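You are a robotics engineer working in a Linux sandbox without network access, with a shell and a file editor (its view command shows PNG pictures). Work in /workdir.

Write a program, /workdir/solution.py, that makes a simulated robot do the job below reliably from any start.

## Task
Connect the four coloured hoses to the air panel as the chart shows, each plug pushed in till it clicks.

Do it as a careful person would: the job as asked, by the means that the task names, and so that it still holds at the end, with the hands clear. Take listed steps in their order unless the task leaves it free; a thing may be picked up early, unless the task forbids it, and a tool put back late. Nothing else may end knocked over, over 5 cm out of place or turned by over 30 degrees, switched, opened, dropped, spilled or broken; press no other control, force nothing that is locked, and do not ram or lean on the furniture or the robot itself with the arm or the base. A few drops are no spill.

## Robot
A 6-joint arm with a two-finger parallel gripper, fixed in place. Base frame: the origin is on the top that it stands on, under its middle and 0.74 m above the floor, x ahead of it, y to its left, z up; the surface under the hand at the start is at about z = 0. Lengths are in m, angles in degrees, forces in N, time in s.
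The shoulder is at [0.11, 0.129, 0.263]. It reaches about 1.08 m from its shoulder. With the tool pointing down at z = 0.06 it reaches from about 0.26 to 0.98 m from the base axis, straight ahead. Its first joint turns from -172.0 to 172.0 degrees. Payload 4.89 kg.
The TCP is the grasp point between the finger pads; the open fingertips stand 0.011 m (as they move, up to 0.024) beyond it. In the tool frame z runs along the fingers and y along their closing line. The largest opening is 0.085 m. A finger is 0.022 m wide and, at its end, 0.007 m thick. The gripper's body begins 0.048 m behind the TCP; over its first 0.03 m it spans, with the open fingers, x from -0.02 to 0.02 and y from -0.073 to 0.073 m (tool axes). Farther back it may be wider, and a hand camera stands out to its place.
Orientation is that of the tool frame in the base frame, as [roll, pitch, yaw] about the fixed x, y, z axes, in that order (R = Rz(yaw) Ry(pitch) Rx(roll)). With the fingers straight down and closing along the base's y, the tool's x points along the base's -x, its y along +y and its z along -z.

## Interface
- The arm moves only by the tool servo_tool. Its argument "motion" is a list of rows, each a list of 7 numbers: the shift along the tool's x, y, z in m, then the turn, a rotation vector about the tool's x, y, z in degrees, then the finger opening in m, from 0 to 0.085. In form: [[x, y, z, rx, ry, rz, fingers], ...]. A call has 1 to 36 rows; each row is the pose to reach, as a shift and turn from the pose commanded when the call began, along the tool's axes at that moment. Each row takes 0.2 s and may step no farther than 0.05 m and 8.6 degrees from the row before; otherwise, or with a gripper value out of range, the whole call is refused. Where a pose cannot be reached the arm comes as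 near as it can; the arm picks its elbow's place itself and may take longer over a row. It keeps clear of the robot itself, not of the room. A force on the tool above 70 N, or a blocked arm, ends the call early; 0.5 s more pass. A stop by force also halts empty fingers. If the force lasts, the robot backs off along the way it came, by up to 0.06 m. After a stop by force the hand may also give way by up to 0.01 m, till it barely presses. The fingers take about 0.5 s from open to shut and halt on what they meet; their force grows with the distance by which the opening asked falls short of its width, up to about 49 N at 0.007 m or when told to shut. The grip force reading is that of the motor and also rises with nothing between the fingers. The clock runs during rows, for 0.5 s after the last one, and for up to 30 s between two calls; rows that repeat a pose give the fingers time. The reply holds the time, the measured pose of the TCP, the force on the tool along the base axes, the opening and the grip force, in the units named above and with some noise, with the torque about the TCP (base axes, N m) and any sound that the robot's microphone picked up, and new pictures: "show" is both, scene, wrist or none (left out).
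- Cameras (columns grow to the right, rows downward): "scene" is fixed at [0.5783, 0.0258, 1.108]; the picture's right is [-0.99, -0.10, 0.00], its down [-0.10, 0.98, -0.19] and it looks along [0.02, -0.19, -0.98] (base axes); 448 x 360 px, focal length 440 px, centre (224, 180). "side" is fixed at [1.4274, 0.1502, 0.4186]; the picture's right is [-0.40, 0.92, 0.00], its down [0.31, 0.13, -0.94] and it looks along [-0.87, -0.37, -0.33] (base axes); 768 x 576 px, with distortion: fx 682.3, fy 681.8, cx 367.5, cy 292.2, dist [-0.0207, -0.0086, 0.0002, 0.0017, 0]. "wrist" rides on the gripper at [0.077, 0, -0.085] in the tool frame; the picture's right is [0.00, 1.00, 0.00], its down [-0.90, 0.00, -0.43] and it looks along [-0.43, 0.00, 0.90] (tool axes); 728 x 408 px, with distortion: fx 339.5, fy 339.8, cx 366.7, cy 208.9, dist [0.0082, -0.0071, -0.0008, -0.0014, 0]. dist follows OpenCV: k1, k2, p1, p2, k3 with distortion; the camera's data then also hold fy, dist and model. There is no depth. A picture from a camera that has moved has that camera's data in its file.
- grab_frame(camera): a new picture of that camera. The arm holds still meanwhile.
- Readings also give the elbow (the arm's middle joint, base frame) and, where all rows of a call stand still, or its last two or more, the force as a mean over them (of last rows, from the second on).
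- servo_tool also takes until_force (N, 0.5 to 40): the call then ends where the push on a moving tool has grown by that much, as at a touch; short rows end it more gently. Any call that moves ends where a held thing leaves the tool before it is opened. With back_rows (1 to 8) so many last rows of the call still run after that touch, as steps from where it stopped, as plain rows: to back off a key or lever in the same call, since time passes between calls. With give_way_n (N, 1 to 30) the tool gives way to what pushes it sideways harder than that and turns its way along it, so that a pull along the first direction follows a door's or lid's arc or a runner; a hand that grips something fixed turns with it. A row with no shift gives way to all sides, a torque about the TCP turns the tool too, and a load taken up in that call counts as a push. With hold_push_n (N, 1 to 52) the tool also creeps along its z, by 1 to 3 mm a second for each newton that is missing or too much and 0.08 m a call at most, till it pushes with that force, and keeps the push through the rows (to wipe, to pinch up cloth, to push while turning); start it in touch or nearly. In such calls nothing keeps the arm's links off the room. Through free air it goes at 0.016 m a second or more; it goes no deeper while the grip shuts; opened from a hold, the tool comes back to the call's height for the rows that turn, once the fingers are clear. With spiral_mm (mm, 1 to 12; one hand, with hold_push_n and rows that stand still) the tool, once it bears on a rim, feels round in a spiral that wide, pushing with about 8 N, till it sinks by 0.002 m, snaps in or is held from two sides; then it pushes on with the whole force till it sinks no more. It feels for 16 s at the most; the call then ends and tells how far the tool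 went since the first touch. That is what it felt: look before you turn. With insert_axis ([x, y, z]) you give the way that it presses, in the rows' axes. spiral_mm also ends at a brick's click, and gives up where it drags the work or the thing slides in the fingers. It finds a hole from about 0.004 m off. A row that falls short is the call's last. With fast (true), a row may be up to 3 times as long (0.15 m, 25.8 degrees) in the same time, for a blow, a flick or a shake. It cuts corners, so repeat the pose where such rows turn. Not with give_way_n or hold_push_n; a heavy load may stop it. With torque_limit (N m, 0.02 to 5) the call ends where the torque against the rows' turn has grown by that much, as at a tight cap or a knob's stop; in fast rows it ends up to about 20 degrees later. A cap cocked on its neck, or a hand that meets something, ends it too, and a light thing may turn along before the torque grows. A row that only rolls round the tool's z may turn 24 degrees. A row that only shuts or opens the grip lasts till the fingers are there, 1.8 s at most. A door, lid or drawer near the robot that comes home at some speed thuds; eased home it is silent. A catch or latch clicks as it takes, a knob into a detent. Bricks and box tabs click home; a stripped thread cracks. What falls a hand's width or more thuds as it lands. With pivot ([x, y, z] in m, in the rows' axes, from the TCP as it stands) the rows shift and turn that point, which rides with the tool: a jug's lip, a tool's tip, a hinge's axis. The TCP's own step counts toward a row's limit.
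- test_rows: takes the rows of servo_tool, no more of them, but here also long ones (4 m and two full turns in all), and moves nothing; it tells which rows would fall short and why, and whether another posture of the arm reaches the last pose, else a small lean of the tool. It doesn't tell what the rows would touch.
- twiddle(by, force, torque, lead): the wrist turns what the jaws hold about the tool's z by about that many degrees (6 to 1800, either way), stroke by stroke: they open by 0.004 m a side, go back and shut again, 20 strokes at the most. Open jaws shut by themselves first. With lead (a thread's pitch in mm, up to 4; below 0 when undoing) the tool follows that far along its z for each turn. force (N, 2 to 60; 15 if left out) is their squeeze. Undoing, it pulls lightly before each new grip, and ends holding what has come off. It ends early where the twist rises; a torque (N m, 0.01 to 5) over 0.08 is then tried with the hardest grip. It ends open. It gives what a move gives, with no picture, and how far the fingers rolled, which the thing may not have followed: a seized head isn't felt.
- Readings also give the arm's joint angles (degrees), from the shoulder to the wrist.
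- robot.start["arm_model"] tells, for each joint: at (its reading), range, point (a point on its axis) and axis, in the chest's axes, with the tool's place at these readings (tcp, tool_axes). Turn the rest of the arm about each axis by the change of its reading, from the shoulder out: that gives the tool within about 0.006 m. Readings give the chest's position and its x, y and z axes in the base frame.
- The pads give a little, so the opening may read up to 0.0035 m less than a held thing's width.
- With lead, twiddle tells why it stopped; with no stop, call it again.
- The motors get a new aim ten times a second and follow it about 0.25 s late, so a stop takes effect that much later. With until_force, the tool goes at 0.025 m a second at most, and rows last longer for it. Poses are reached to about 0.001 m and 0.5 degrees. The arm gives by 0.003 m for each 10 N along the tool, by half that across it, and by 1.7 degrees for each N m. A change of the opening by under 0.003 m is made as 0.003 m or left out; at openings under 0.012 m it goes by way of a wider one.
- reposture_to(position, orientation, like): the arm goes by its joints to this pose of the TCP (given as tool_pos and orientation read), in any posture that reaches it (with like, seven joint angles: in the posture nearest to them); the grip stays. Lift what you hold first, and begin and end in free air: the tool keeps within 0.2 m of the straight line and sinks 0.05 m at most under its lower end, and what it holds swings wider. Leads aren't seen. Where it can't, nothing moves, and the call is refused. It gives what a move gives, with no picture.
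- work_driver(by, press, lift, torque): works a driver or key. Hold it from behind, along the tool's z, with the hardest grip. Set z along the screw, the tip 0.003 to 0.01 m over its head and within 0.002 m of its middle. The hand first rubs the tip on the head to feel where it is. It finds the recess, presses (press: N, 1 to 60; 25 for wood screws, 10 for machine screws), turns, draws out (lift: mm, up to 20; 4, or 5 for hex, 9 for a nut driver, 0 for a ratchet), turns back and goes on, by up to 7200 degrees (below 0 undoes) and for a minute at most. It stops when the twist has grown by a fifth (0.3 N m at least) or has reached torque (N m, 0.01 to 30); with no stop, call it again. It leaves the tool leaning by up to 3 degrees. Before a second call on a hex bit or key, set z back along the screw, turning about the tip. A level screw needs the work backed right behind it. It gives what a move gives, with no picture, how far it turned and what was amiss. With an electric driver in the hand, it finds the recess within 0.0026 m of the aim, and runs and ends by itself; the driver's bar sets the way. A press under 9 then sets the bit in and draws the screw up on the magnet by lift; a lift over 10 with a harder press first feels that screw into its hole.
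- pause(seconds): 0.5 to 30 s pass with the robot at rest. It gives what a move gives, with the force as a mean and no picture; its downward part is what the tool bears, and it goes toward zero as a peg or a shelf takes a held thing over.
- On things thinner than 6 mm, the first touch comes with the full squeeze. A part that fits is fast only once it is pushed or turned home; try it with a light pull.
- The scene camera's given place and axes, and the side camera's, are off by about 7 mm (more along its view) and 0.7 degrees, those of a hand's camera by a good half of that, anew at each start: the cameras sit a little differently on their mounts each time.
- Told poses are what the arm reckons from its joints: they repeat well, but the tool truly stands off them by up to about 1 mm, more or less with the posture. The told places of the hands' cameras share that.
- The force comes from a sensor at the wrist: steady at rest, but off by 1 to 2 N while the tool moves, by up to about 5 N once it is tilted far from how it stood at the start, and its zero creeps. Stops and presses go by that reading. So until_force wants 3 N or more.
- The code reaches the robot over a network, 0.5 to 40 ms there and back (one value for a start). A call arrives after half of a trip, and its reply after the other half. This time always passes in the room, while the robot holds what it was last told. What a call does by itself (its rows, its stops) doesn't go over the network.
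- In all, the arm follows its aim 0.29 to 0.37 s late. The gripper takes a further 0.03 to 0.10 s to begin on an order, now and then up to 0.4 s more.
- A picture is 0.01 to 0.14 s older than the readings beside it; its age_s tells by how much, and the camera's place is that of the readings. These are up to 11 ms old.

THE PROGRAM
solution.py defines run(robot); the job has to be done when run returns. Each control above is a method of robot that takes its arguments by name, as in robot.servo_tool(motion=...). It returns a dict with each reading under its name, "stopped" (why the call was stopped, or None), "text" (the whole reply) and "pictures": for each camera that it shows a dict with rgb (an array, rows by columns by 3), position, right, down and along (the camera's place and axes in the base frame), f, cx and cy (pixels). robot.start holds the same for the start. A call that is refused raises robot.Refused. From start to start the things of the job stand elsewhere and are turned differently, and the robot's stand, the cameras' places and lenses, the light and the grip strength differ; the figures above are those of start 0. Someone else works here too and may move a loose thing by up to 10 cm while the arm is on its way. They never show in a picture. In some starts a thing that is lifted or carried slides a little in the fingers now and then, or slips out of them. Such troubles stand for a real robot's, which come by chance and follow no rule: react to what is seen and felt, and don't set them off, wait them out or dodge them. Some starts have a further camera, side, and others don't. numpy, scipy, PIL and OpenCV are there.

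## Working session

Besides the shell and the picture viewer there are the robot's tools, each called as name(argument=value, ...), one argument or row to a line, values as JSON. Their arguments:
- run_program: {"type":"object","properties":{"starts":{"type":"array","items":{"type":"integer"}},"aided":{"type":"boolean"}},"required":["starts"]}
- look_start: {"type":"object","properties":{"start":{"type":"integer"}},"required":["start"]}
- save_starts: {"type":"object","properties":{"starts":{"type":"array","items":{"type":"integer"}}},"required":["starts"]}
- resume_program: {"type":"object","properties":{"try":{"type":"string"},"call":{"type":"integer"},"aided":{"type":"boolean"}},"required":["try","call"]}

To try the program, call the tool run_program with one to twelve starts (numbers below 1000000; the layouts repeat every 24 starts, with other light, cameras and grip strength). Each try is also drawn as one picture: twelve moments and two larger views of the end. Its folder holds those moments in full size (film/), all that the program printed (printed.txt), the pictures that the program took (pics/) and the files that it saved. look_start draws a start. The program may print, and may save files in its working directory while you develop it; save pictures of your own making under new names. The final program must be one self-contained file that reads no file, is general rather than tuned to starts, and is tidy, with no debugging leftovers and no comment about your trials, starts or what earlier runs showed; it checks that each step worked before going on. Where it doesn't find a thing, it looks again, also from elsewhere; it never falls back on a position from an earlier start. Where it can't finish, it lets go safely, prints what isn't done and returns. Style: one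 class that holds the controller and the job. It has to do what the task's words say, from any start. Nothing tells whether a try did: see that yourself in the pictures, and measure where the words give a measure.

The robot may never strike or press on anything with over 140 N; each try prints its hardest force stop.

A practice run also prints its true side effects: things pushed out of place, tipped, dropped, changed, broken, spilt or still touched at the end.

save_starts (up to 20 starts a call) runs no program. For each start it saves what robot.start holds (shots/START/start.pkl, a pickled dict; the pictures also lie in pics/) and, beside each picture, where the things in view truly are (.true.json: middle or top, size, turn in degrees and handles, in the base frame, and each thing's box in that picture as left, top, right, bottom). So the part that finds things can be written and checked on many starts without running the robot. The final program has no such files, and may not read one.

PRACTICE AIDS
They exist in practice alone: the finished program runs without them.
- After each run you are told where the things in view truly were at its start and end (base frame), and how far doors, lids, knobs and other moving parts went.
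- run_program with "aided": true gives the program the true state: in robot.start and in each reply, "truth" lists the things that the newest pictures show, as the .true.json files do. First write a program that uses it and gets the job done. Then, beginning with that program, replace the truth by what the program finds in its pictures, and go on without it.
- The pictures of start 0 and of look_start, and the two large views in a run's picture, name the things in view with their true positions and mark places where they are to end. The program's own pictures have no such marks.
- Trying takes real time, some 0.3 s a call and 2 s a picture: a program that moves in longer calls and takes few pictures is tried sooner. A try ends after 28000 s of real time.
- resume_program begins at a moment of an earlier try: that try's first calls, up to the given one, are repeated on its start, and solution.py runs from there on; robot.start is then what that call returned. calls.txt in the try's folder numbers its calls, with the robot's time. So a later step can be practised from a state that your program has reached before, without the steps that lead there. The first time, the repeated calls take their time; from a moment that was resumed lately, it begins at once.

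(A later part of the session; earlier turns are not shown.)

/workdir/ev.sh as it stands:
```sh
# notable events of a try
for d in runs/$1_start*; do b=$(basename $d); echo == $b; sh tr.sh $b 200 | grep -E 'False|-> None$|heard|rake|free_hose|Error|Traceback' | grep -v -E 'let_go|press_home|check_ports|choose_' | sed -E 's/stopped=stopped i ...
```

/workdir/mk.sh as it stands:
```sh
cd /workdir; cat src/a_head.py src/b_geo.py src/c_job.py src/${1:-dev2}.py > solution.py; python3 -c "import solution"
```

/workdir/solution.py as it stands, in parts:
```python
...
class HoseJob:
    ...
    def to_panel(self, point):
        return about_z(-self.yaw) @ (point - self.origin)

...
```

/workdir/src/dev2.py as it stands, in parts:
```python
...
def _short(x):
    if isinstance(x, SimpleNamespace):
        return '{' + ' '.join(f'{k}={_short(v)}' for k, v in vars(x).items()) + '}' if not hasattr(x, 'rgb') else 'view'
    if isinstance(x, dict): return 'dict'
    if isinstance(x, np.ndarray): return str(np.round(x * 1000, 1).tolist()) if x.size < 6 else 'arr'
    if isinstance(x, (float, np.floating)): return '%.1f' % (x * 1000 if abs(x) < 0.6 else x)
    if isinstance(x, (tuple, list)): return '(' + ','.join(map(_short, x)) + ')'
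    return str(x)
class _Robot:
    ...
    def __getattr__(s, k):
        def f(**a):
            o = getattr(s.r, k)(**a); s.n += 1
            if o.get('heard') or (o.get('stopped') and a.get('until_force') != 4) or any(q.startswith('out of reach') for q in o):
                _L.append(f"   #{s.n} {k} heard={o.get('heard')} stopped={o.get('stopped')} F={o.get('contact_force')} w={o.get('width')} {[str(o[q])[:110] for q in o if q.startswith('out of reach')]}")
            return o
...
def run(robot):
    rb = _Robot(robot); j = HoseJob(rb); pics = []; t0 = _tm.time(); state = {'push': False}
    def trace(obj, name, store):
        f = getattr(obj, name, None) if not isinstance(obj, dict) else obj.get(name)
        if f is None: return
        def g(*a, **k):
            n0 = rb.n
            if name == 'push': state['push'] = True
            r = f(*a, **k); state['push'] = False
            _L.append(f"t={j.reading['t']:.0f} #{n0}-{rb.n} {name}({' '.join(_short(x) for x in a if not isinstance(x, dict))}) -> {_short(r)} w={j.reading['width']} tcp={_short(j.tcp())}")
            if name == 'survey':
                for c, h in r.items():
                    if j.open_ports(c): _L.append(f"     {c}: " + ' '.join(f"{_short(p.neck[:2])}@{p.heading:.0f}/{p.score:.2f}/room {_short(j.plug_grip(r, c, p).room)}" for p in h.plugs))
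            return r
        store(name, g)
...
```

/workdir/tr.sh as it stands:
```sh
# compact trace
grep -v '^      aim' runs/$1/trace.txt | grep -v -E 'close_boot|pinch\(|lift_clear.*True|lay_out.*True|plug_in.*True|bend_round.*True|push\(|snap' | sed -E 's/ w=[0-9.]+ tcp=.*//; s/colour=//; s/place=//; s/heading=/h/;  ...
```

run_program(
  starts=[48,49,50,51,52,53,54,55,56,57,58,59],
)

```text
start 48: the program ran to its end; ended at 708 s after 443 calls; force stops 0; side effects: none; picture: runs/022_start48/film.png
truly, at the start (base frame, m): blue air hose middle [0.337, -0.274, 0.007]; blue hose plug middle [0.503, -0.248, 0.008], turned -172.0 degrees; blue hose plug middle [0.172, -0.246, 0.007], turned -57.0 degrees; yellow air hose middle [0.778, -0.152, 0.004]; yellow hose plug middle [0.947, -0.128, 0.007], turned -7.0 degrees; yellow hose plug middle [0.609, -0.14, 0.007], turned 17.0 degrees; red air hose middle [0.831, -0.227, 0.004]; red hose plug middle [1.0, -0.204, 0.007], turned -10.0 degrees; red hose plug middle [0.661, -0.215, 0.007], turned 14.0 degrees; green air hose middle [0.413, -0.268, 0.005]; green hose plug middle [0.569, -0.201, 0.007], turned -7.0 degrees; green hose plug middle [0.246, -0.295, 0.008], turned -168.0 degrees
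truly, at the end (base frame, m): blue air hose middle [0.645, -0.207, 0.026]; blue hose plug middle [0.68, -0.299, 0.04], turned 9.0 degrees; blue hose plug middle [0.604, -0.299, 0.04], turned 83.0 degrees; yellow air hose middle [0.675, -0.225, 0.022]; yellow hose plug middle [0.78, -0.299, 0.04], turned 5.0 degrees; yellow hose plug middle [0.568, -0.299, 0.04], turned 48.0 degrees; red air hose middle [0.478, -0.21, 0.022]; red hose plug middle [0.532, -0.299, 0.04], turned -10.0 degrees; red hose plug middle [0.42, -0.299, 0.04], turned 0.0 degrees; green air hose middle [0.408, -0.216, 0.025]; green hose plug middle [0.496, -0.299, 0.04], turned -129.0 degrees; green hose plug middle [0.32, -0.299, 0.04], turned 169.0 degrees; hose chart middle [0.511, -0.53, 0.133], turned -176.0 degrees
All four hoses are connected.
setbacks 0 pushes 13 press 5 free 1 rake 0 short 0 real 792

start 49: the program ran to its end; ended at 686 s after 434 calls; force stops 0; side effects: none; picture: runs/022_start49/film.png
truly, at the start (base frame, m): blue air hose middle [0.347, -0.337, 0.004]; blue hose plug middle [0.505, -0.275, 0.007], turned 2.0 degrees; blue hose plug middle [0.179, -0.366, 0.007], turned 29.0 degrees; yellow air hose middle [0.767, -0.193, 0.004]; yellow hose plug middle [0.936, -0.169, 0.007], turned -7.0 degrees; yellow hose plug middle [0.597, -0.18, 0.007], turned 16.0 degrees; red air hose middle [0.785, -0.353, 0.004]; red hose plug middle [0.953, -0.376, 0.007], turned -33.0 degrees; red hose plug middle [0.618, -0.324, 0.007], turned 18.0 degrees; green air hose middle [0.365, -0.269, 0.004]; green hose plug middle [0.517, -0.194, 0.007], turned 7.0 degrees; green hose plug middle [0.199, -0.311, 0.007], turned 24.0 degrees
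truly, at the end (base frame, m): blue air hose middle [0.641, -0.256, 0.022]; blue hose plug middle [0.604, -0.349, 0.04], turned -96.0 degrees; blue hose plug middle [0.68, -0.349, 0.04], turned 0.0 degrees; yellow air hose middle [0.674, -0.269, 0.031]; yellow hose plug middle [0.568, -0.349, 0.04], turned 180.0 degrees; yellow hose plug middle [0.78, -0.349, 0.04], turned 162.0 degrees; red air hose middle [0.47, -0.262, 0.029]; red hose plug middle [0.42, -0.349, 0.04], turned -179.0 degrees; red hose plug middle [0.532, -0.349, 0.04], turned -119.0 degrees; green air hose middle [0.408, -0.264, 0.021]; green hose plug middle [0.32, -0.349, 0.04], turned 0.0 degrees; green hose plug middle [0.496, -0.348, 0.04], turned 173.0 degrees; hose chart middle [0.562, -0.584, 0.133], turned -178.0 degrees
All four hoses are connected.
setbacks 0 pushes 12 press 4 free 1 rake 0 short 1 real 751

start 50: the program ran to its end; ended at 642 s after 396 calls; force stops 0; side effects: none; picture: runs/022_start50/film.png
truly, at the start (base frame, m): blue air hose middle [0.341, -0.232, 0.004]; blue hose plug middle [0.488, -0.318, 0.007], turned -50.0 degrees; blue hose plug middle [0.214, -0.118, 0.007], turned -23.0 degrees; yellow air hose middle [0.729, -0.354, 0.004]; yellow hose plug middle [0.866, -0.455, 0.007], turned -52.0 degrees; yellow hose plug middle [0.616, -0.226, 0.007], turned -28.0 degrees; red air hose middle [0.646, -0.551, 0.004]; red hose plug middle [0.747, -0.688, 0.007], turned -71.0 degrees; red hose plug middle [0.575, -0.395, 0.007], turned -47.0 degrees; green air hose middle [0.424, -0.104, 0.004]; green hose plug middle [0.555, -0.213, 0.007], turned -59.0 degrees; green hose plug middle [0.318, 0.03, 0.007], turned -42.0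 degrees; hose chart middle [0.246, -0.529, 0.133], turned 134.0 degrees
truly, at the end (base frame, m): blue air hose middle [0.592, -0.388, 0.021]; blue hose plug middle [0.498, -0.427, 0.04], turned -118.0 degrees; blue hose plug middle [0.553, -0.479, 0.04], turned 57.0 degrees; yellow air hose middle [0.602, -0.421, 0.032]; yellow hose plug middle [0.623, -0.551, 0.04], turned 40.0 degrees; yellow hose plug middle [0.473, -0.401, 0.04], turned -19.0 degrees; red air hose middle [0.472, -0.273, 0.023]; red hose plug middle [0.447, -0.376, 0.04], turned -100.0 degrees; red hose plug middle [0.368, -0.297, 0.04], turned -28.0 degrees; green air hose middle [0.419, -0.228, 0.021]; green hose plug middle [0.298, -0.226, 0.04], turned -115.0 degrees; green hose plug middle [0.422, -0.35, 0.04], turned 12.0 degrees; hose chart middle [0.246, -0.529, 0.133], turned 134.0 degrees
All four hoses are connected.
setbacks 0 pushes 10 press 2 free 1 rake 0 short 0 real 707

start 51: the program ran to its end; ended at 677 s after 397 calls; force stops 0; side effects: none; picture: runs/022_start51/film.png
truly, at the start (base frame, m): blue air hose middle [0.366, -0.29, 0.004]; blue hose plug middle [0.537, -0.284, 0.007], turned -18.0 degrees; blue hose plug middle [0.199, -0.261, 0.007], turned 9.0 degrees; yellow air hose middle [0.658, -0.042, 0.004]; yellow hose plug middle [0.829, -0.032, 0.007], turned -12.0 degrees; yellow hose plug middle [0.49, -0.016, 0.007], turned -6.0 degrees; red air hose middle [0.809, -0.282, 0.004]; red hose plug middle [0.979, -0.306, 0.007], turned 12.0 degrees; red hose plug middle [0.64, -0.305, 0.007], turned -20.0 degrees; green air hose middle [0.46, -0.092, 0.005]; green hose plug middle [0.613, -0.02, 0.008], turned -161.0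 degrees; green hose plug middle [0.294, -0.129, 0.007], turned 15.0 degrees; hose chart middle [0.568, -0.542, 0.133], turned 177.0 degrees
truly, at the end (base frame, m): blue air hose middle [0.657, -0.209, 0.025]; blue hose plug middle [0.68, -0.299, 0.04], turned 120.0 degrees; blue hose plug middle [0.604, -0.298, 0.04], turned 43.0 degrees; yellow air hose middle [0.673, -0.221, 0.036]; yellow hose plug middle [0.78, -0.299, 0.04], turned -3.0 degrees; yellow hose plug middle [0.568, -0.299, 0.04], turned 80.0 degrees; red air hose middle [0.486, -0.21, 0.023]; red hose plug middle [0.42, -0.299, 0.04], turned -24.0 degrees; red hose plug middle [0.532, -0.299, 0.04], turned -140.0 degrees; green air hose middle [0.408, -0.214, 0.023]; green hose plug middle [0.32, -0.299, 0.04], turned -22.0 degrees; green hose plug middle [0.496, -0.299, 0.04], turned 116.0 degrees; hose chart middle [0.568, -0.542, 0.133], turned 177.0 degrees
All four hoses are connected.
setbacks 0 pushes 9 press 1 free 2 rake 0 short 1 real 780

start 52: the program ran to its end; ended at 711 s after 460 calls; force stops 0; side effects: none; picture: runs/022_start52/film.png
truly, at the start (base frame, m): blue air hose middle [0.493, -0.34, 0.004]; blue hose plug middle [0.658, -0.294, 0.007], turned 5.0 degrees; blue hose plug middle [0.323, -0.354, 0.007], turned 26.0 degrees; yellow air hose middle [0.896, -0.231, 0.004]; yellow hose plug middle [1.064, -0.201, 0.007], turned -12.0 degrees; yellow hose plug middle [0.726, -0.226, 0.007], turned 30.0 degrees; red air hose middle [0.83, -0.24, 0.011]; red hose plug middle [1.0, -0.236, 0.007], turned 94.0 degrees; red hose plug middle [0.662, -0.216, 0.007], turned -97.0 degrees; green air hose middle [0.304, -0.212, 0.004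]; green hose plug middle [0.455, -0.134, 0.007], turned 8.0 degrees; green hose plug middle [0.14, -0.257, 0.007], turned 25.0 degrees; hose chart middle [0.515, -0.585, 0.133], turned -178.0 degrees
truly, at the end (base frame, m): blue air hose middle [0.692, -0.257, 0.021]; blue hose plug middle [0.654, -0.349, 0.04], turned -99.0 degrees; blue hose plug middle [0.73, -0.349, 0.04], turned 14.0 degrees; yellow air hose middle [0.724, -0.272, 0.031]; yellow hose plug middle [0.83, -0.349, 0.04], turned 90.0 degrees; yellow hose plug middle [0.618, -0.349, 0.04], turned 163.0 degrees; red air hose middle [0.523, -0.262, 0.025]; red hose plug middle [0.582, -0.349, 0.04], turned -22.0 degrees; red hose plug middle [0.47, -0.349, 0.04], turned 38.0 degrees; green air hose middle [0.458, -0.263, 0.026]; green hose plug middle [0.37, -0.348, 0.04], turned -71.0 degrees; green hose plug middle [0.546, -0.349, 0.04], turned -97.0 degrees; hose chart middle [0.515, -0.585, 0.133], turned -178.0 degrees
All four hoses are connected.
setbacks 0 pushes 15 press 7 free 1 rake 0 short 0 real 786

start 53: the program ran to its end; ended at 664 s after 412 calls; force stops 0; side effects: none; picture: runs/022_start53/film.png
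truly, at the start (base frame, m): blue air hose middle [0.242, -0.292, 0.004]; blue hose plug middle [0.402, -0.237, 0.007], turned -9.0 degrees; blue hose plug middle [0.077, -0.334, 0.007], turned 36.0 degrees; yellow air hose middle [0.732, -0.265, 0.004]; yellow hose plug middle [0.899, -0.245, 0.007], turned -68.0 degrees; yellow hose plug middle [0.565, -0.247, 0.007], turned 67.0 degrees; red air hose middle [0.826, -0.262, 0.006]; red hose plug middle [0.996, -0.26, 0.007], turned -20.0 degrees; red hose plug middle [0.661, -0.222, 0.007], turned 89.0 degrees; green air hose middle [0.397, -0.069, 0.004]; green hose plug middle [0.553, -0.003, 0.007], turned 4.0 degrees; green hose plug middle [0.229, -0.102, 0.007], turned 21.0 degrees
truly, at the end (base frame, m): blue air hose middle [0.643, -0.205, 0.022]; blue hose plug middle [0.604, -0.299, 0.04], turned -39.0 degrees; blue hose plug middle [0.68, -0.299, 0.04], turned -54.0 degrees; yellow air hose middle [0.675, -0.225, 0.023]; yellow hose plug middle [0.78, -0.299, 0.04], turned 73.0 degrees; yellow hose plug middle [0.568, -0.299, 0.04], turned 50.0 degrees; red air hose middle [0.478, -0.21, 0.022]; red hose plug middle [0.532, -0.299, 0.04], turned -95.0 degrees; red hose plug middle [0.42, -0.299, 0.04], turned 142.0 degrees; green air hose middle [0.408, -0.214, 0.023]; green hose plug middle [0.32, -0.299, 0.04], turned -106.0 degrees; green hose plug middle [0.496, -0.299, 0.04], turned 112.0 degrees; hose chart middle [0.514, -0.548, 0.133], turned -178.0 degrees
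All four hoses are connected.
setbacks 0 pushes 11 press 3 free 1 rake 0 short 0 real 720

start 54: the program ran to its end; ended at 610 s after 378 calls; force stops 0; side effects: none; picture: runs/022_start54/film.png
truly, at the start (base frame, m): blue air hose middle [0.325, -0.365, 0.004]; blue hose plug middle [0.495, -0.355, 0.007], turned 18.0 degrees; blue hose plug middle [0.161, -0.412, 0.007], turned 2.0 degrees; yellow air hose middle [0.815, -0.19, 0.004]; yellow hose plug middle [0.984, -0.166, 0.007], turned -7.0 degrees; yellow hose plug middle [0.645, -0.179, 0.007], turned 17.0 degrees; red air hose middle [0.874, -0.32, 0.004]; red hose plug middle [1.044, -0.322, 0.007], turned -18.0 degrees; red hose plug middle [0.708, -0.283, 0.007], turned 6.0 degrees; green air hose middle [0.455, -0.224, 0.004]; green hose plug middle [0.619, -0.271, 0.007], turned -35.0 degrees; green hose plug middle [0.304, -0.145, 0.007], turned -18.0 degrees
truly, at the end (base frame, m): blue air hose middle [0.695, -0.263, 0.025]; blue hose plug middle [0.73, -0.349, 0.04], turned 180.0 degrees; blue hose plug middle [0.654, -0.349, 0.04], turned 19.0 degrees; yellow air hose middle [0.724, -0.276, 0.02]; yellow hose plug middle [0.83, -0.349, 0.04], turned -16.0 degrees; yellow hose plug middle [0.618, -0.348, 0.04], turned 110.0 degrees; red air hose middle [0.53, -0.26, 0.022]; red hose plug middle [0.582, -0.349, 0.04], turned -5.0 degrees; red hose plug middle [0.47, -0.348, 0.04], turned 51.0 degrees; green air hose middle [0.458, -0.266, 0.026]; green hose plug middle [0.546, -0.349, 0.04], turned -134.0 degrees; green hose plug middle [0.37, -0.349, 0.04], turned 94.0 degrees; hose chart middle [0.573, -0.606, 0.133], turned -180.0 degrees
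All four hoses are connected.
setbacks 0 pushes 11 press 3 free 0 rake 0 short 0 real 664

start 55: the program ran to its end; ended at 687 s after 430 calls; force stops 0; side effects: none; picture: runs/022_start55/film.png
truly, at the start (base frame, m): blue air hose middle [0.4, -0.313, 0.004]; blue hose plug middle [0.568, -0.282, 0.007], turned -10.0 degrees; blue hose plug middle [0.23, -0.308, 0.007], turned 17.0 degrees; yellow air hose middle [0.889, -0.244, 0.004]; yellow hose plug middle [1.06, -0.251, 0.007], turned -13.0 degrees; yellow hose plug middle [0.725, -0.201, 0.007], turned 20.0 degrees; red air hose middle [0.774, -0.3, 0.006]; red hose plug middle [0.933, -0.237, 0.008], turned -168.0 degrees; red hose plug middle [0.607, -0.333, 0.007], turned -32.0 degrees; green air hose middle [0.482, -0.126, 0.004]; green hose plug middle [0.652, -0.135, 0.007], turned -22.0 degrees; green hose plug middle [0.317, -0.083, 0.007], turned -5.0 degrees; hose chart middle [0.585, -0.583, 0.133], turned -179.0 degrees
truly, at the end (base frame, m): blue air hose middle [0.693, -0.256, 0.022]; blue hose plug middle [0.654, -0.349, 0.04], turned -10.0 degrees; blue hose plug middle [0.73, -0.349, 0.04], turned 5.0 degrees; yellow air hose middle [0.725, -0.276, 0.021]; yellow hose plug middle [0.83, -0.349, 0.04], turned 6.0 degrees; yellow hose plug middle [0.618, -0.349, 0.04], turned 76.0 degrees; red air hose middle [0.528, -0.26, 0.023]; red hose plug middle [0.582, -0.349, 0.04], turned 173.0 degrees; red hose plug middle [0.47, -0.349, 0.04], turned -179.0 degrees; green air hose middle [0.458, -0.264, 0.021]; green hose plug middle [0.37, -0.349, 0.04], turned -98.0 degrees; green hose plug middle [0.546, -0.349, 0.04], turned 12.0 degrees;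 hose chart middle [0.585, -0.583, 0.133], turned -179.0 degrees
All four hoses are connected.
setbacks 0 pushes 12 press 4 free 1 rake 0 short 0 real 744

start 56: the program ran to its end; ended at 699 s after 436 calls; force stops 0; side effects: none; picture: runs/022_start56/film.png
truly, at the start (base frame, m): blue air hose middle [0.746, -0.376, 0.004]; blue hose plug middle [0.608, -0.277, 0.007], turned 124.0 degrees; blue hose plug middle [0.861, -0.502, 0.007], turned 152.0 degrees; yellow air hose middle [0.321, 0.021, 0.004]; yellow hose plug middle [0.242, 0.174, 0.007], turned 112.0 degrees; yellow hose plug middle [0.378, -0.141, 0.007], turned 98.0 degrees; red air hose middle [0.395, -0.008, 0.006]; red hose plug middle [0.264, 0.098, 0.007], turned -46.0 degrees; red hose plug middle [0.5, -0.14, 0.007], turned 105.0 degrees; green air hose middle [0.677, -0.403, 0.004]; green hose plug middle [0.55, -0.29, 0.007], turned 120.0 degrees; green hose plug middle [0.779, -0.54, 0.007], turned 137.0 degrees
truly, at the end (base frame, m): blue air hose middle [0.472, -0.178, 0.025]; blue hose plug middle [0.509, -0.085, 0.04], turned 137.0 degrees; blue hose plug middle [0.562, -0.139, 0.04], turned 59.0 degrees; yellow air hose middle [0.457, -0.144, 0.022]; yellow hose plug middle [0.588, -0.164, 0.04], turned -53.0 degrees; yellow hose plug middle [0.438, -0.015, 0.04], turned 152.0 degrees; red air hose middle [0.589, -0.294, 0.02]; red hose plug middle [0.693, -0.269, 0.04], turned 117.0 degrees; red hose plug middle [0.613, -0.19, 0.04], turned -93.0 degrees; green air hose middle [0.64, -0.339, 0.026]; green hose plug middle [0.763, -0.34, 0.04], turned 88.0 degrees; green hose plug middle [0.639, -0.215, 0.04], turned -47.0 degrees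; hose chart middle [0.829, -0.092, 0.133], turned -44.0 degrees
All four hoses are connected.
setbacks 0 pushes 13 press 5 free 1 rake 0 short 0 real 749

start 57: the program ran to its end; ended at 668 s after 416 calls; force stops 0; side effects: none; picture: runs/022_start57/film.png
truly, at the start (base frame, m): blue air hose middle [0.348, -0.204, 0.004]; blue hose plug middle [0.509, -0.15, 0.007], turned -1.0 degrees; blue hose plug middle [0.179, -0.224, 0.007], turned 26.0 degrees; yellow air hose middle [0.841, -0.09, 0.004]; yellow hose plug middle [1.011, -0.075, 0.007], turned -10.0 degrees; yellow hose plug middle [0.672, -0.069, 0.007], turned 13.0 degrees; red air hose middle [0.727, -0.228, 0.004]; red hose plug middle [0.896, -0.2, 0.007], turned -8.0 degrees; red hose plug middle [0.557, -0.221, 0.007], turned 16.0 degrees; green air hose middle [0.474, -0.081, 0.004]; green hose plug middle [0.638, -0.125, 0.007], turned -34.0 degrees; green hose plug middle [0.322, -0.003, 0.007], turned -17.0 degrees
truly, at the end (base frame, m): blue air hose middle [0.693, -0.156, 0.022]; blue hose plug middle [0.654, -0.249, 0.04], turned -22.0 degrees; blue hose plug middle [0.73, -0.249, 0.041], turned -113.0 degrees; yellow air hose middle [0.724, -0.176, 0.021]; yellow hose plug middle [0.83, -0.249, 0.04], turned -116.0 degrees; yellow hose plug middle [0.618, -0.249, 0.04], turned 32.0 degrees; red air hose middle [0.525, -0.159, 0.021]; red hose plug middle [0.47, -0.249, 0.04], turned -62.0 degrees; red hose plug middle [0.582, -0.249, 0.04], turned 31.0 degrees; green air hose middle [0.458, -0.163, 0.024]; green hose plug middle [0.37, -0.249, 0.04], turned -56.0 degrees; green hose plug middle [0.546, -0.249, 0.04], turned -111.0 degrees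; hose chart middle [0.606, -0.489, 0.133], turned 177.0 degrees
All four hoses are connected.
setbacks 0 pushes 12 press 4 free 1 rake 0 short 0 real 715

start 58: the program ran to its end; ended at 709 s after 458 calls; force stops 0; side effects: none; picture: runs/022_start58/film.png
truly, at the start (base frame, m): blue air hose middle [0.437, -0.161, 0.004]; blue hose plug middle [0.587, -0.081, 0.007], turned 8.0 degrees; blue hose plug middle [0.273, -0.208, 0.007], turned 35.0 degrees; yellow air hose middle [0.792, -0.127, 0.004]; yellow hose plug middle [0.951, -0.067, 0.007], turned 2.0 degrees; yellow hose plug middle [0.623, -0.152, 0.007], turned 32.0 degrees; red air hose middle [0.855, -0.225, 0.007]; red hose plug middle [1.016, -0.278, 0.007], turned -52.0 degrees; red hose plug middle [0.699, -0.157, 0.007], turned -20.0 degrees; green air hose middle [0.49, -0.045, 0.004]; green hose plug middle [0.661, -0.049, 0.007], turned -20.0 degrees; green hose plug middle [0.324, -0.007, 0.007], turned -3.0 degrees
truly, at the end (base frame, m): blue air hose middle [0.694, -0.107, 0.028]; blue hose plug middle [0.654, -0.199, 0.04], turned 131.0 degrees; blue hose plug middle [0.73, -0.199, 0.041], turned 20.0 degrees; yellow air hose middle [0.725, -0.126, 0.022]; yellow hose plug middle [0.83, -0.199, 0.04], turned 3.0 degrees; yellow hose plug middle [0.618, -0.199, 0.04], turned 53.0 degrees; red air hose middle [0.508, -0.112, 0.026]; red hose plug middle [0.582, -0.199, 0.041], turned 11.0 degrees; red hose plug middle [0.47, -0.199, 0.04], turned 154.0 degrees; green air hose middle [0.458, -0.114, 0.021]; green hose plug middle [0.37, -0.199, 0.04], turned -49.0 degrees; green hose plug middle [0.546, -0.199, 0.04], turned 2.0 degrees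; hose chart middle [0.619, -0.419, 0.133], turned 180.0 degrees
All four hoses are connected.
setbacks 0 pushes 12 press 4 free 2 rake 0 short 0 real 781

start 59: the program ran to its end; ended at 588 s after 361 calls; force stops 0; side effects: none; picture: runs/022_start59/film.png
truly, at the start (base frame, m): blue air hose middle [0.387, -0.193, 0.004]; blue hose plug middle [0.552, -0.239, 0.007], turned -35.0 degrees; blue hose plug middle [0.236, -0.115, 0.007], turned -8.0 degrees; yellow air hose middle [0.807, -0.167, 0.004]; yellow hose plug middle [0.977, -0.182, 0.007], turned -20.0 degrees; yellow hose plug middle [0.644, -0.117, 0.007], turned 4.0 degrees; red air hose middle [0.772, -0.296, 0.004]; red hose plug middle [0.931, -0.234, 0.007], turned 4.0 degrees; red hose plug middle [0.604, -0.325, 0.007], turned 28.0 degrees; green air hose middle [0.352, -0.281, 0.004]; green hose plug middle [0.521, -0.298, 0.007], turned -25.0 degrees; green hose plug middle [0.189, -0.229, 0.007], turned -8.0 degrees
truly, at the end (base frame, m): blue air hose middle [0.693, -0.255, 0.021]; blue hose plug middle [0.654, -0.349, 0.04], turned -18.0 degrees; blue hose plug middle [0.73, -0.348, 0.04], turned 75.0 degrees; yellow air hose middle [0.725, -0.272, 0.031]; yellow hose plug middle [0.83, -0.349, 0.04], turned 1.0 degrees; yellow hose plug middle [0.618, -0.349, 0.04], turned -180.0 degrees; red air hose middle [0.525, -0.258, 0.024]; red hose plug middle [0.47, -0.349, 0.04], turned -10.0 degrees; red hose plug middle [0.582, -0.349, 0.041], turned -87.0 degrees; green air hose middle [0.458, -0.264, 0.021]; green hose plug middle [0.37, -0.349, 0.04], turned -12.0 degrees; green hose plug middle [0.546, -0.349, 0.04], turned 125.0 degrees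; hose chart middle [0.508, -0.586, 0.133], turned 176.0 degrees
All four hoses are connected.
setbacks 0 pushes 10 press 2 free 0 rake 0 short 0 real 639
```

View /workdir/runs/022_start56/film.png

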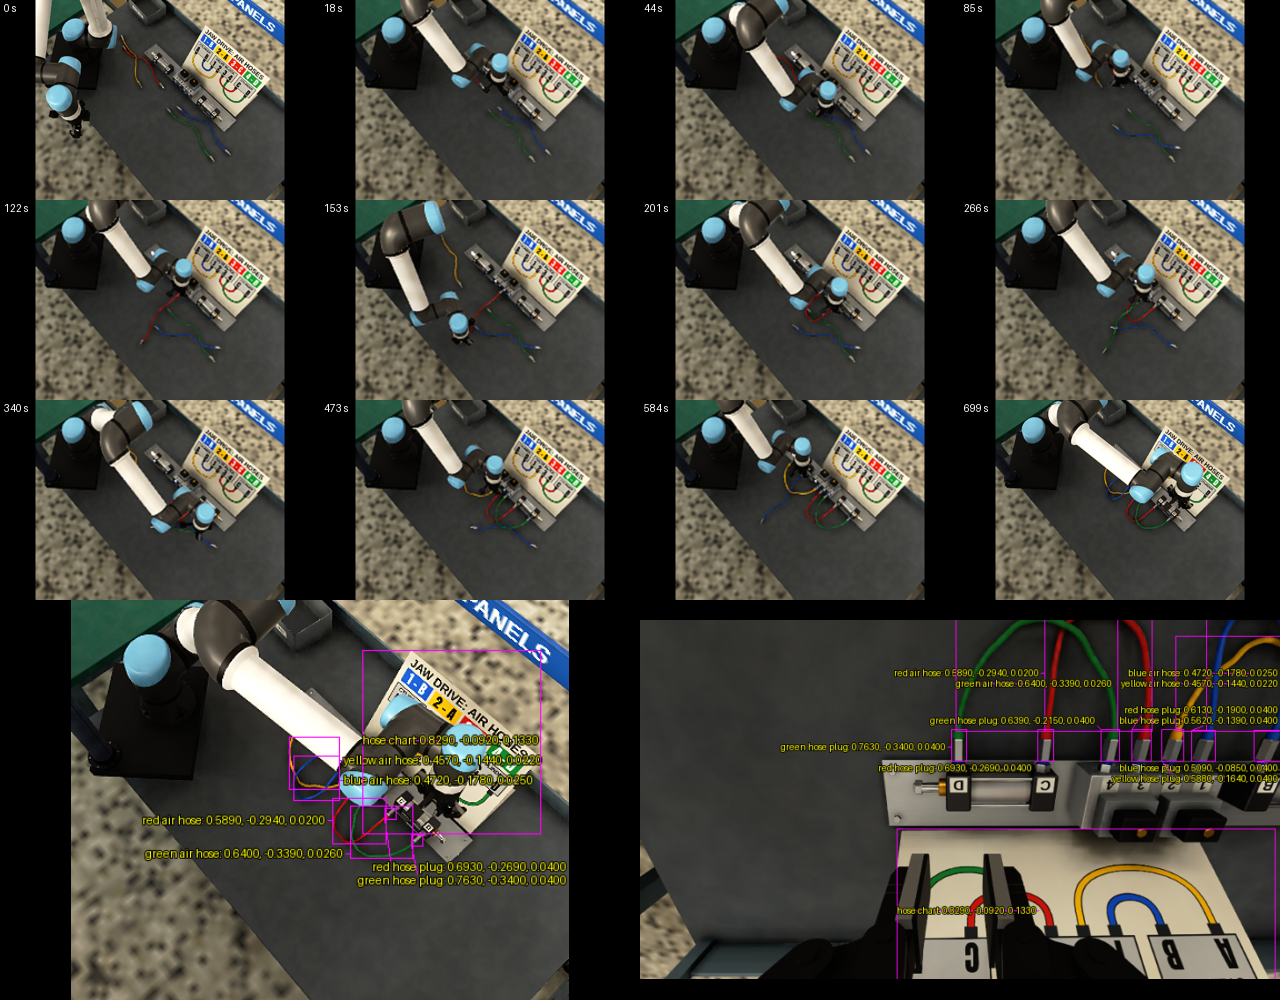

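```bash
cd /workdir; sh ev.sh 022; grep -h -o "heard=[^ ]*.\{0,60\}" runs/02[12]_start*/trace.txt | sed -E 's/ stopped.*//' | sed -E 's/[0-9.]+/N/g' | sort | uniq -c
```

```text
== 022_start48
t=71 #36-48 free_hose({blue [-350.3, 62.2, 3.0] h178.0 o30.0 room=19.1}) -> True
== 022_start49
   #36 servo_tool heard=None stopped=None F=[0.1, -0.2, -0.3] w=0.023 ['row 8 (row 8: joint 3 at its end (1 is at the shoulder); short by 0.036 m and 
t=68 #35-47 free_hose({red [356.9, -4.6, 3.0] h149.1 o23.0 room=6.3}) -> True
== 022_start50
t=65 #33-44 free_hose({red [107.6, 81.1, 3.0] h164.5 o30.0 room=25.5}) -> True
== 022_start51
t=65 #31-42 free_hose({green [-233.6, 189.7, 3.0] h195.6 o30.0 room=28.2}) -> True
   #55 servo_tool heard=None stopped=None F=[-0.2, -1.3, 0.3] w=0.0231 ['row 9 (row 9: joint 3 at its end (1 is at the shoulder); short by 0.022 m and
t=115 #54-66 free_hose({red [379.5, 11.3, 3.0] h152.0 o23.0 room=24.9}) -> True
== 022_start52
t=61 #31-42 free_hose({yellow [205.3, 129.6, 3.0] h163.4 o16.0 room=2.4}) -> True
== 022_start53
t=61 #32-43 free_hose({red [133.3, 83.1, 3.0] h167.1 o30.0 room=17.7}) -> True
== 022_start54
== 022_start55
t=67 #32-43 free_hose({red [82.0, 42.5, 3.0] h180.0 o23.0 room=6.0}) -> True
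== 022_start56
t=63 #32-43 free_hose({blue [-98.0, 74.0, 3.0] h0.0 o30.0 room=20.0}) -> True
== 022_start57
t=62 #32-43 free_hose({blue [-113.7, 104.4, 3.0] h191.1 o30.0 room=18.7}) -> True
== 022_start58
t=60 #32-43 free_hose({blue [-36.4, 119.6, 3.0] h202.3 o30.0 room=10.7}) -> True
t=101 #56-67 free_hose({red [163.0, 36.8, 3.0] h169.1 o16.0 room=1.3}) -> True
== 022_start59
      3 heard=None
    160 heard=snap
```

```bash
cd /workdir; python3 - <<'E'
s = open('src/dev2.py').read()
s = s.replace("""            o = getattr(s.r, k)(**a); s.n += 1
""", """            slip = False
            if k == 'servo_tool' and _S['stage'] and _S['left'] > 0 and a['motion'][0][6] == 0 and _S['j'].reading['width'] > 0.003 and len(a['motion']) > 5 and _S['rng'].random() < 0.11:
                rows = a['motion'][:_S['rng'].integers(2, len(a['motion']))]; slip = True; _S['left'] -= 1
                rows = rows[:30]
                a = dict(motion=rows + [rows[-1][:6] + [0.03]] * 3 + [rows[-1][:6] + [0.0]] * 3)
            o = getattr(s.r, k)(**a); s.n += 1
            if slip:
                o = dict(o); o['stopped'] = 'INJECTED SLIP in ' + _S['stage'] + ' at ' + _short(_S['j'].to_panel(np.array(o['tool_pos'])))
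                print(o['stopped'])
""")
s = s.replace("_L = []\n", "_L = []\n_S = {'stage': None, 'left': 3}\n")
s = s.replace("    def trace(obj, name, store):", "    _S['j'] = j; _S['rng'] = np.random.default_rng(int(robot.start['pictures']['scene']['rgb'][::7, ::7].sum()))\n    def trace(obj, name, store):")
s = s.replace("            r = f(*a, **k); state['push'] = False\n", "            _S['stage'] = name if name in ('lift_clear', 'lay_out', 'bend_round', 'plug_in') else None\n            r = f(*a, **k); state['push'] = False; _S['stage'] = 'free_hose' if name == 'take_hose' and r else None\n")
open('src/dev4.py', 'w').write(s)
E
cp solution.py v/sol_022.py; sh mk.sh dev4; cat tr.sh
```

```text
# compact trace
grep -v '^      aim' runs/$1/trace.txt | grep -v -E 'close_boot|pinch\(|lift_clear.*True|lay_out.*True|plug_in.*True|bend_round.*True|push\(|snap' | sed -E 's/ w=[0-9.]+ tcp=.*//; s/colour=//; s/place=//; s/heading=/h/; s/opening=/o/' | cut -c1-${2:-170}
```

run_program(
  starts=[39,41,43,44,72,74,80,83],
)

```text
start 39: the program ran to its end; ended at 624 s after 388 calls; force stops 0; side effects: air blue plug one on the floor; air blue plug b on the floor; picture: runs/023_start39/film.png
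truly, at the start (base frame, m): blue air hose middle [0.372, -0.156, 0.004]; blue hose plug middle [0.539, -0.122, 0.007], turned -8.0 degrees; blue hose plug middle [0.201, -0.156, 0.007], turned 19.0 degrees; yellow air hose middle [0.765, -0.155, 0.004]; yellow hose plug middle [0.918, -0.08, 0.007], turned 10.0 degrees; yellow hose plug middle [0.599, -0.195, 0.007], turned 34.0 degrees; red air hose middle [0.748, -0.256, 0.004]; red hose plug middle [0.917, -0.235, 0.007], turned -11.0 degrees; red hose plug middle [0.578, -0.241, 0.007], turned 13.0 degrees; green air hose middle [0.176, -0.269, 0.004]; green hose plug middle [0.343, -0.238, 0.007], turned -8.0 degrees; green hose plug middle [0.005, -0.266, 0.007], turned 9.0 degrees; hose chart middle [0.553, -0.591, 0.133], turned 179.0 degrees
truly, at the end (base frame, m): blue air hose middle [0.387, 0.223, -0.734]; blue hose plug middle [0.459, 0.379, -0.732], turned -103.0 degrees; blue hose plug middle [0.329, 0.061, -0.733], turned -62.0 degrees; yellow air hose middle [0.624, -0.275, 0.022]; yellow hose plug middle [0.73, -0.349, 0.04], turned -129.0 degrees; yellow hose plug middle [0.518, -0.349, 0.04], turned 28.0 degrees; red air hose middle [0.436, -0.261, 0.023]; red hose plug middle [0.482, -0.349, 0.04], turned -94.0 degrees; red hose plug middle [0.37, -0.349, 0.04], turned 42.0 degrees; green air hose middle [0.358, -0.267, 0.023]; green hose plug middle [0.446, -0.349, 0.04], turned 107.0 degrees; green hose plug middle [0.27, -0.349, 0.04], turned -177.0 degrees
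INJECTED SLIP in lift_clear at [-118.3, 199.3, 410.4]
INJECTED SLIP in lift_clear at [-116.5, 198.5, 410.3]
INJECTED SLIP in lay_out at [114.9, 344.8, 420.3]
Not done: no plug has clicked home in port B, 1
setbacks 3 pushes 9 press 3 free 0 rake 0 short 0 real 610

start 41: the program ran to its end; ended at 809 s after 502 calls; force stops 0; side effects: none; picture: runs/023_start41/film.png
truly, at the start (base frame, m): blue air hose middle [0.354, -0.21, 0.004]; blue hose plug middle [0.525, -0.21, 0.007], turned -20.0 degrees; blue hose plug middle [0.188, -0.175, 0.007], turned 35.0 degrees; yellow air hose middle [0.855, -0.107, 0.004]; yellow hose plug middle [1.018, -0.058, 0.007], turned 1.0 degrees; yellow hose plug middle [0.685, -0.12, 0.007], turned 25.0 degrees; red air hose middle [0.721, -0.246, 0.004]; red hose plug middle [0.89, -0.216, 0.007], turned -7.0 degrees; red hose plug middle [0.55, -0.248, 0.007], turned 12.0 degrees; green air hose middle [0.423, -0.179, 0.005]; green hose plug middle [0.579, -0.112, 0.007], turned -4.0 degrees; green hose plug middle [0.256, -0.211, 0.008], turned -162.0 degrees; hose chart middle [0.529, -0.48, 0.133], turned 180.0 degrees
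truly, at the end (base frame, m): blue air hose middle [0.642, -0.155, 0.021]; blue hose plug middle [0.604, -0.249, 0.04], turned -8.0 degrees; blue hose plug middle [0.68, -0.248, 0.04], turned 28.0 degrees; yellow air hose middle [0.674, -0.176, 0.02]; yellow hose plug middle [0.78, -0.249, 0.04], turned -36.0 degrees; yellow hose plug middle [0.568, -0.249, 0.04], turned 164.0 degrees; red air hose middle [0.474, -0.159, 0.024]; red hose plug middle [0.532, -0.249, 0.04], turned 0.0 degrees; red hose plug middle [0.42, -0.249, 0.04], turned 0.0 degrees; green air hose middle [0.409, -0.165, 0.021]; green hose plug middle [0.32, -0.249, 0.04], turned -3.0 degrees; green hose plug middle [0.496, -0.249, 0.04], turned 71.0 degrees; hose chart middle [0.529, -0.48, 0.133], turned 180.0 degrees
INJECTED SLIP in free_hose at [-40.5, 210.3, 89.7]
INJECTED SLIP in lift_clear at [-17.2, 183.8, 297.8]
INJECTED SLIP in lift_clear at [277.6, 147.6, 213.2]
All four hoses are connected.
setbacks 3 pushes 9 press 1 free 5 rake 0 short 0 real 815

start 43: the program ran to its end; ended at 817 s after 513 calls; force stops 0; side effects: none; picture: runs/023_start43/film.png
truly, at the start (base frame, m): blue air hose middle [0.464, -0.293, 0.004]; blue hose plug middle [0.632, -0.266, 0.007], turned -18.0 degrees; blue hose plug middle [0.294, -0.298, 0.007], turned 25.0 degrees; yellow air hose middle [0.85, -0.147, 0.004]; yellow hose plug middle [1.016, -0.106, 0.007], turned -2.0 degrees; yellow hose plug middle [0.68, -0.152, 0.007], turned 22.0 degrees; red air hose middle [0.816, -0.263, 0.004]; red hose plug middle [0.984, -0.287, 0.007], turned -26.0 degrees; red hose plug middle [0.656, -0.204, 0.007], turned -2.0 degrees; green air hose middle [0.398, -0.086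, 0.004]; green hose plug middle [0.566, -0.062, 0.007], turned -11.0 degrees; green hose plug middle [0.228, -0.074, 0.007], turned 6.0 degrees
truly, at the end (base frame, m): blue air hose middle [0.691, -0.206, 0.022]; blue hose plug middle [0.654, -0.299, 0.04], turned -80.0 degrees; blue hose plug middle [0.73, -0.299, 0.04], turned 145.0 degrees; yellow air hose middle [0.724, -0.226, 0.022]; yellow hose plug middle [0.83, -0.299, 0.04], turned 173.0 degrees; yellow hose plug middle [0.618, -0.299, 0.04], turned 35.0 degrees; red air hose middle [0.529, -0.211, 0.023]; red hose plug middle [0.582, -0.299, 0.04], turned 83.0 degrees; red hose plug middle [0.47, -0.299, 0.04], turned 29.0 degrees; green air hose middle [0.458, -0.214, 0.022]; green hose plug middle [0.37, -0.299, 0.04], turned -38.0 degrees; green hose plug middle [0.546, -0.299, 0.04], turned -173.0 degrees
INJECTED SLIP in lay_out at [-101.2, 186.8, 243.4]
INJECTED SLIP in lay_out at [-137.2, 325.0, 420.0]
INJECTED SLIP in lift_clear at [-60.7, 366.3, 110.4]
All four hoses are connected.
setbacks 5 pushes 12 press 4 free 1 rake 2 short 0 real 812

start 44: the program ran to its end; ended at 826 s after 498 calls; force stops 0; side effects: none; picture: runs/023_start44/film.png
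truly, at the start (base frame, m): blue air hose middle [0.4, -0.296, 0.004]; blue hose plug middle [0.569, -0.314, 0.007], turned -29.0 degrees; blue hose plug middle [0.238, -0.242, 0.007], turned 3.0 degrees; yellow air hose middle [0.722, -0.168, 0.004]; yellow hose plug middle [0.89, -0.201, 0.007], turned -27.0 degrees; yellow hose plug middle [0.566, -0.101, 0.007], turned -3.0 degrees; red air hose middle [0.721, -0.355, 0.004]; red hose plug middle [0.89, -0.359, 0.007], turned -23.0 degrees; red hose plug middle [0.551, -0.355, 0.007], turned 20.0 degrees; green air hose middle [0.344, -0.205, 0.004]; green hose plug middle [0.514, -0.22, 0.007], turned -24.0 degrees; green hose plug middle [0.181, -0.155, 0.007], turned -7.0 degrees
truly, at the end (base frame, m): blue air hose middle [0.694, -0.257, 0.024]; blue hose plug middle [0.73, -0.349, 0.04], turned -1.0 degrees; blue hose plug middle [0.654, -0.348, 0.04], turned 8.0 degrees; yellow air hose middle [0.723, -0.271, 0.035]; yellow hose plug middle [0.83, -0.349, 0.04], turned -4.0 degrees; yellow hose plug middle [0.618, -0.349, 0.04], turned 20.0 degrees; red air hose middle [0.527, -0.259, 0.021]; red hose plug middle [0.47, -0.349, 0.04], turned -162.0 degrees; red hose plug middle [0.582, -0.349, 0.04], turned 51.0 degrees; green air hose middle [0.46, -0.263, 0.028]; green hose plug middle [0.546, -0.349, 0.041], turned -3.0 degrees; green hose plug middle [0.37, -0.349, 0.04], turned 11.0 degrees; hose chart middle [0.546, -0.596, 0.133], turned 179.0 degrees
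INJECTED SLIP in bend_round at [99.1, 326.2, 60.1]
INJECTED SLIP in bend_round at [156.8, 78.5, 90.1]
INJECTED SLIP in lay_out at [-198.3, 144.7, 206.6]
All four hoses are connected.
setbacks 4 pushes 10 press 2 free 2 rake 1 short 0 real 845

start 72: the program ran to its end; ended at 944 s after 563 calls; force stops 0; side effects: none; picture: runs/023_start72/film.png
truly, at the start (base frame, m): blue air hose middle [0.337, -0.274, 0.007]; blue hose plug middle [0.503, -0.248, 0.008], turned -172.0 degrees; blue hose plug middle [0.172, -0.246, 0.007], turned -57.0 degrees; yellow air hose middle [0.778, -0.152, 0.004]; yellow hose plug middle [0.947, -0.128, 0.007], turned -7.0 degrees; yellow hose plug middle [0.609, -0.14, 0.007], turned 17.0 degrees; red air hose middle [0.831, -0.227, 0.004]; red hose plug middle [1.0, -0.204, 0.007], turned -10.0 degrees; red hose plug middle [0.661, -0.215, 0.007], turned 14.0 degrees; green air hose middle [0.413, -0.268, 0.005]; green hose plug middle [0.569, -0.201, 0.007], turned -7.0 degrees; green hose plug middle [0.246, -0.295, 0.008], turned -168.0 degrees; hose chart middle [0.511, -0.53, 0.133], turned -176.0 degrees
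truly, at the end (base frame, m): blue air hose middle [0.649, -0.207, 0.026]; blue hose plug middle [0.68, -0.299, 0.04], turned 155.0 degrees; blue hose plug middle [0.604, -0.299, 0.04], turned -179.0 degrees; yellow air hose middle [0.674, -0.225, 0.022]; yellow hose plug middle [0.78, -0.299, 0.04], turned -179.0 degrees; yellow hose plug middle [0.568, -0.299, 0.04], turned 79.0 degrees; red air hose middle [0.477, -0.21, 0.022]; red hose plug middle [0.532, -0.299, 0.04], turned -39.0 degrees; red hose plug middle [0.42, -0.299, 0.04], turned 1.0 degrees; green air hose middle [0.406, -0.214, 0.021]; green hose plug middle [0.32, -0.299, 0.04], turned -1.0 degrees; green hose plug middle [0.496, -0.299, 0.04], turned 0.0 degrees; hose chart middle [0.511, -0.53, 0.133], turned -176.0 degrees
INJECTED SLIP in lift_clear at [-132.0, 197.6, 361.9]
INJECTED SLIP in bend_round at [-39.4, 134.2, 89.9]
INJECTED SLIP in lay_out at [-29.9, 231.5, 419.9]
All four hoses are connected.
setbacks 3 pushes 14 press 6 free 3 rake 0 short 0 real 965

start 74: the program ran to its end; ended at 794 s after 511 calls; force stops 0; side effects: none; picture: runs/023_start74/film.png
truly, at the start (base frame, m): blue air hose middle [0.341, -0.232, 0.004]; blue hose plug middle [0.488, -0.318, 0.007], turned -50.0 degrees; blue hose plug middle [0.214, -0.118, 0.007], turned -23.0 degrees; yellow air hose middle [0.729, -0.354, 0.004]; yellow hose plug middle [0.866, -0.455, 0.007], turned -52.0 degrees; yellow hose plug middle [0.616, -0.226, 0.007], turned -28.0 degrees; red air hose middle [0.646, -0.551, 0.004]; red hose plug middle [0.747, -0.688, 0.007], turned -71.0 degrees; red hose plug middle [0.575, -0.395, 0.007], turned -47.0 degrees; green air hose middle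 [0.424, -0.104, 0.004]; green hose plug middle [0.555, -0.213, 0.007], turned -59.0 degrees; green hose plug middle [0.318, 0.03, 0.007], turned -42.0 degrees; hose chart middle [0.246, -0.529, 0.133], turned 134.0 degrees
truly, at the end (base frame, m): blue air hose middle [0.592, -0.389, 0.021]; blue hose plug middle [0.498, -0.427, 0.04], turned -52.0 degrees; blue hose plug middle [0.552, -0.48, 0.04], turned 132.0 degrees; yellow air hose middle [0.602, -0.422, 0.031]; yellow hose plug middle [0.623, -0.551, 0.04], turned -54.0 degrees; yellow hose plug middle [0.473, -0.401, 0.04], turned 124.0 degrees; red air hose middle [0.46, -0.294, 0.028]; red hose plug middle [0.447, -0.376, 0.041], turned 44.0 degrees; red hose plug middle [0.368, -0.297, 0.04], turned 180.0 degrees; green air hose middle [0.419, -0.228, 0.02]; green hose plug middle [0.298, -0.226, 0.04], turned -49.0 degrees; green hose plug middle [0.422, -0.35, 0.04], turned -32.0 degrees; hose chart middle [0.246, -0.529, 0.133], turned 134.0 degrees
INJECTED SLIP in lift_clear at [-133.6, 204.8, 391.9]
INJECTED SLIP in bend_round at [-43.1, 92.4, 89.7]
INJECTED SLIP in lay_out at [-45.9, 336.4, 420.5]
All four hoses are connected.
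setbacks 3 pushes 14 press 6 free 1 rake 0 short 0 real 798

start 80: the program ran to its end; ended at 853 s after 524 calls; force stops 0; side effects: none; picture: runs/023_start80/film.png
truly, at the start (base frame, m): blue air hose middle [0.746, -0.376, 0.004]; blue hose plug middle [0.608, -0.277, 0.007], turned 124.0 degrees; blue hose plug middle [0.861, -0.502, 0.007], turned 152.0 degrees; yellow air hose middle [0.321, 0.021, 0.004]; yellow hose plug middle [0.242, 0.174, 0.007], turned 112.0 degrees; yellow hose plug middle [0.378, -0.141, 0.007], turned 98.0 degrees; red air hose middle [0.395, -0.008, 0.006]; red hose plug middle [0.264, 0.098, 0.007], turned -46.0 degrees; red hose plug middle [0.5, -0.14, 0.007], turned 105.0 degrees; green air hose middle [0.678, -0.403, 0.004]; green hose plug middle [0.55, -0.29, 0.007], turned 120.0 degrees; green hose plug middle [0.779, -0.539, 0.007], turned 137.0 degrees
truly, at the end (base frame, m): blue air hose middle [0.472, -0.178, 0.024]; blue hose plug middle [0.508, -0.085, 0.04], turned -21.0 degrees; blue hose plug middle [0.563, -0.139, 0.04], turned 110.0 degrees; yellow air hose middle [0.457, -0.144, 0.021]; yellow hose plug middle [0.588, -0.164, 0.04], turned 50.0 degrees; yellow hose plug middle [0.438, -0.015, 0.04], turned 159.0 degrees; red air hose middle [0.59, -0.295, 0.02]; red hose plug middle [0.693, -0.269, 0.04], turned 137.0 degrees; red hose plug middle [0.613, -0.19, 0.04], turned -118.0 degrees; green air hose middle [0.64, -0.339, 0.026]; green hose plug middle [0.763, -0.34, 0.04], turned 146.0 degrees; green hose plug middle [0.639, -0.215, 0.04], turned 146.0 degrees; hose chart middle [0.829, -0.092, 0.133], turned -44.0 degrees
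INJECTED SLIP in bend_round at [-144.3, 71.5, 89.7]
INJECTED SLIP in lay_out at [-64.3, 240.6, 420.0]
All four hoses are connected.
setbacks 2 pushes 18 press 6 free 1 rake 0 short 0 real 832

start 83: the program ran to its end; ended at 746 s after 462 calls; force stops 0; side effects: none; picture: runs/023_start83/film.png
truly, at the start (base frame, m): blue air hose middle [0.387, -0.193, 0.004]; blue hose plug middle [0.552, -0.239, 0.007], turned -35.0 degrees; blue hose plug middle [0.236, -0.115, 0.007], turned -8.0 degrees; yellow air hose middle [0.807, -0.167, 0.004]; yellow hose plug middle [0.977, -0.182, 0.007], turned -20.0 degrees; yellow hose plug middle [0.644, -0.117, 0.007], turned 4.0 degrees; red air hose middle [0.772, -0.296, 0.004]; red hose plug middle [0.931, -0.234, 0.007], turned 4.0 degrees; red hose plug middle [0.604, -0.325, 0.007], turned 28.0 degrees; green air hose middle [0.352, -0.281, 0.004]; green hose plug middle [0.521, -0.298, 0.007], turned -25.0 degrees; green hose plug middle [0.189, -0.229, 0.007], turned -8.0 degrees; hose chart middle [0.508, -0.586, 0.133], turned 176.0 degrees
truly, at the end (base frame, m): blue air hose middle [0.694, -0.256, 0.021]; blue hose plug middle [0.654, -0.349, 0.04], turned -170.0 degrees; blue hose plug middle [0.73, -0.349, 0.04], turned 36.0 degrees; yellow air hose middle [0.724, -0.272, 0.031]; yellow hose plug middle [0.83, -0.349, 0.04], turned 22.0 degrees; yellow hose plug middle [0.618, -0.349, 0.04], turned 9.0 degrees; red air hose middle [0.524, -0.258, 0.022]; red hose plug middle [0.47, -0.349, 0.04], turned -151.0 degrees; red hose plug middle [0.582, -0.349, 0.04], turned 0.0 degrees; green air hose middle [0.458, -0.264, 0.021]; green hose plug middle [0.37, -0.349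, 0.04], turned -10.0 degrees; green hose plug middle [0.546, -0.349, 0.04], turned 115.0 degrees; hose chart middle [0.508, -0.586, 0.133], turned 176.0 degrees
INJECTED SLIP in bend_round at [149.7, 70.8, 90.0]
INJECTED SLIP in plug_in at [-18.5, 44.4, 66.1]
INJECTED SLIP in free_hose at [-45.6, 193.8, 90.4]
All four hoses are connected.
setbacks 3 pushes 13 press 5 free 1 rake 0 short 0 real 728
```

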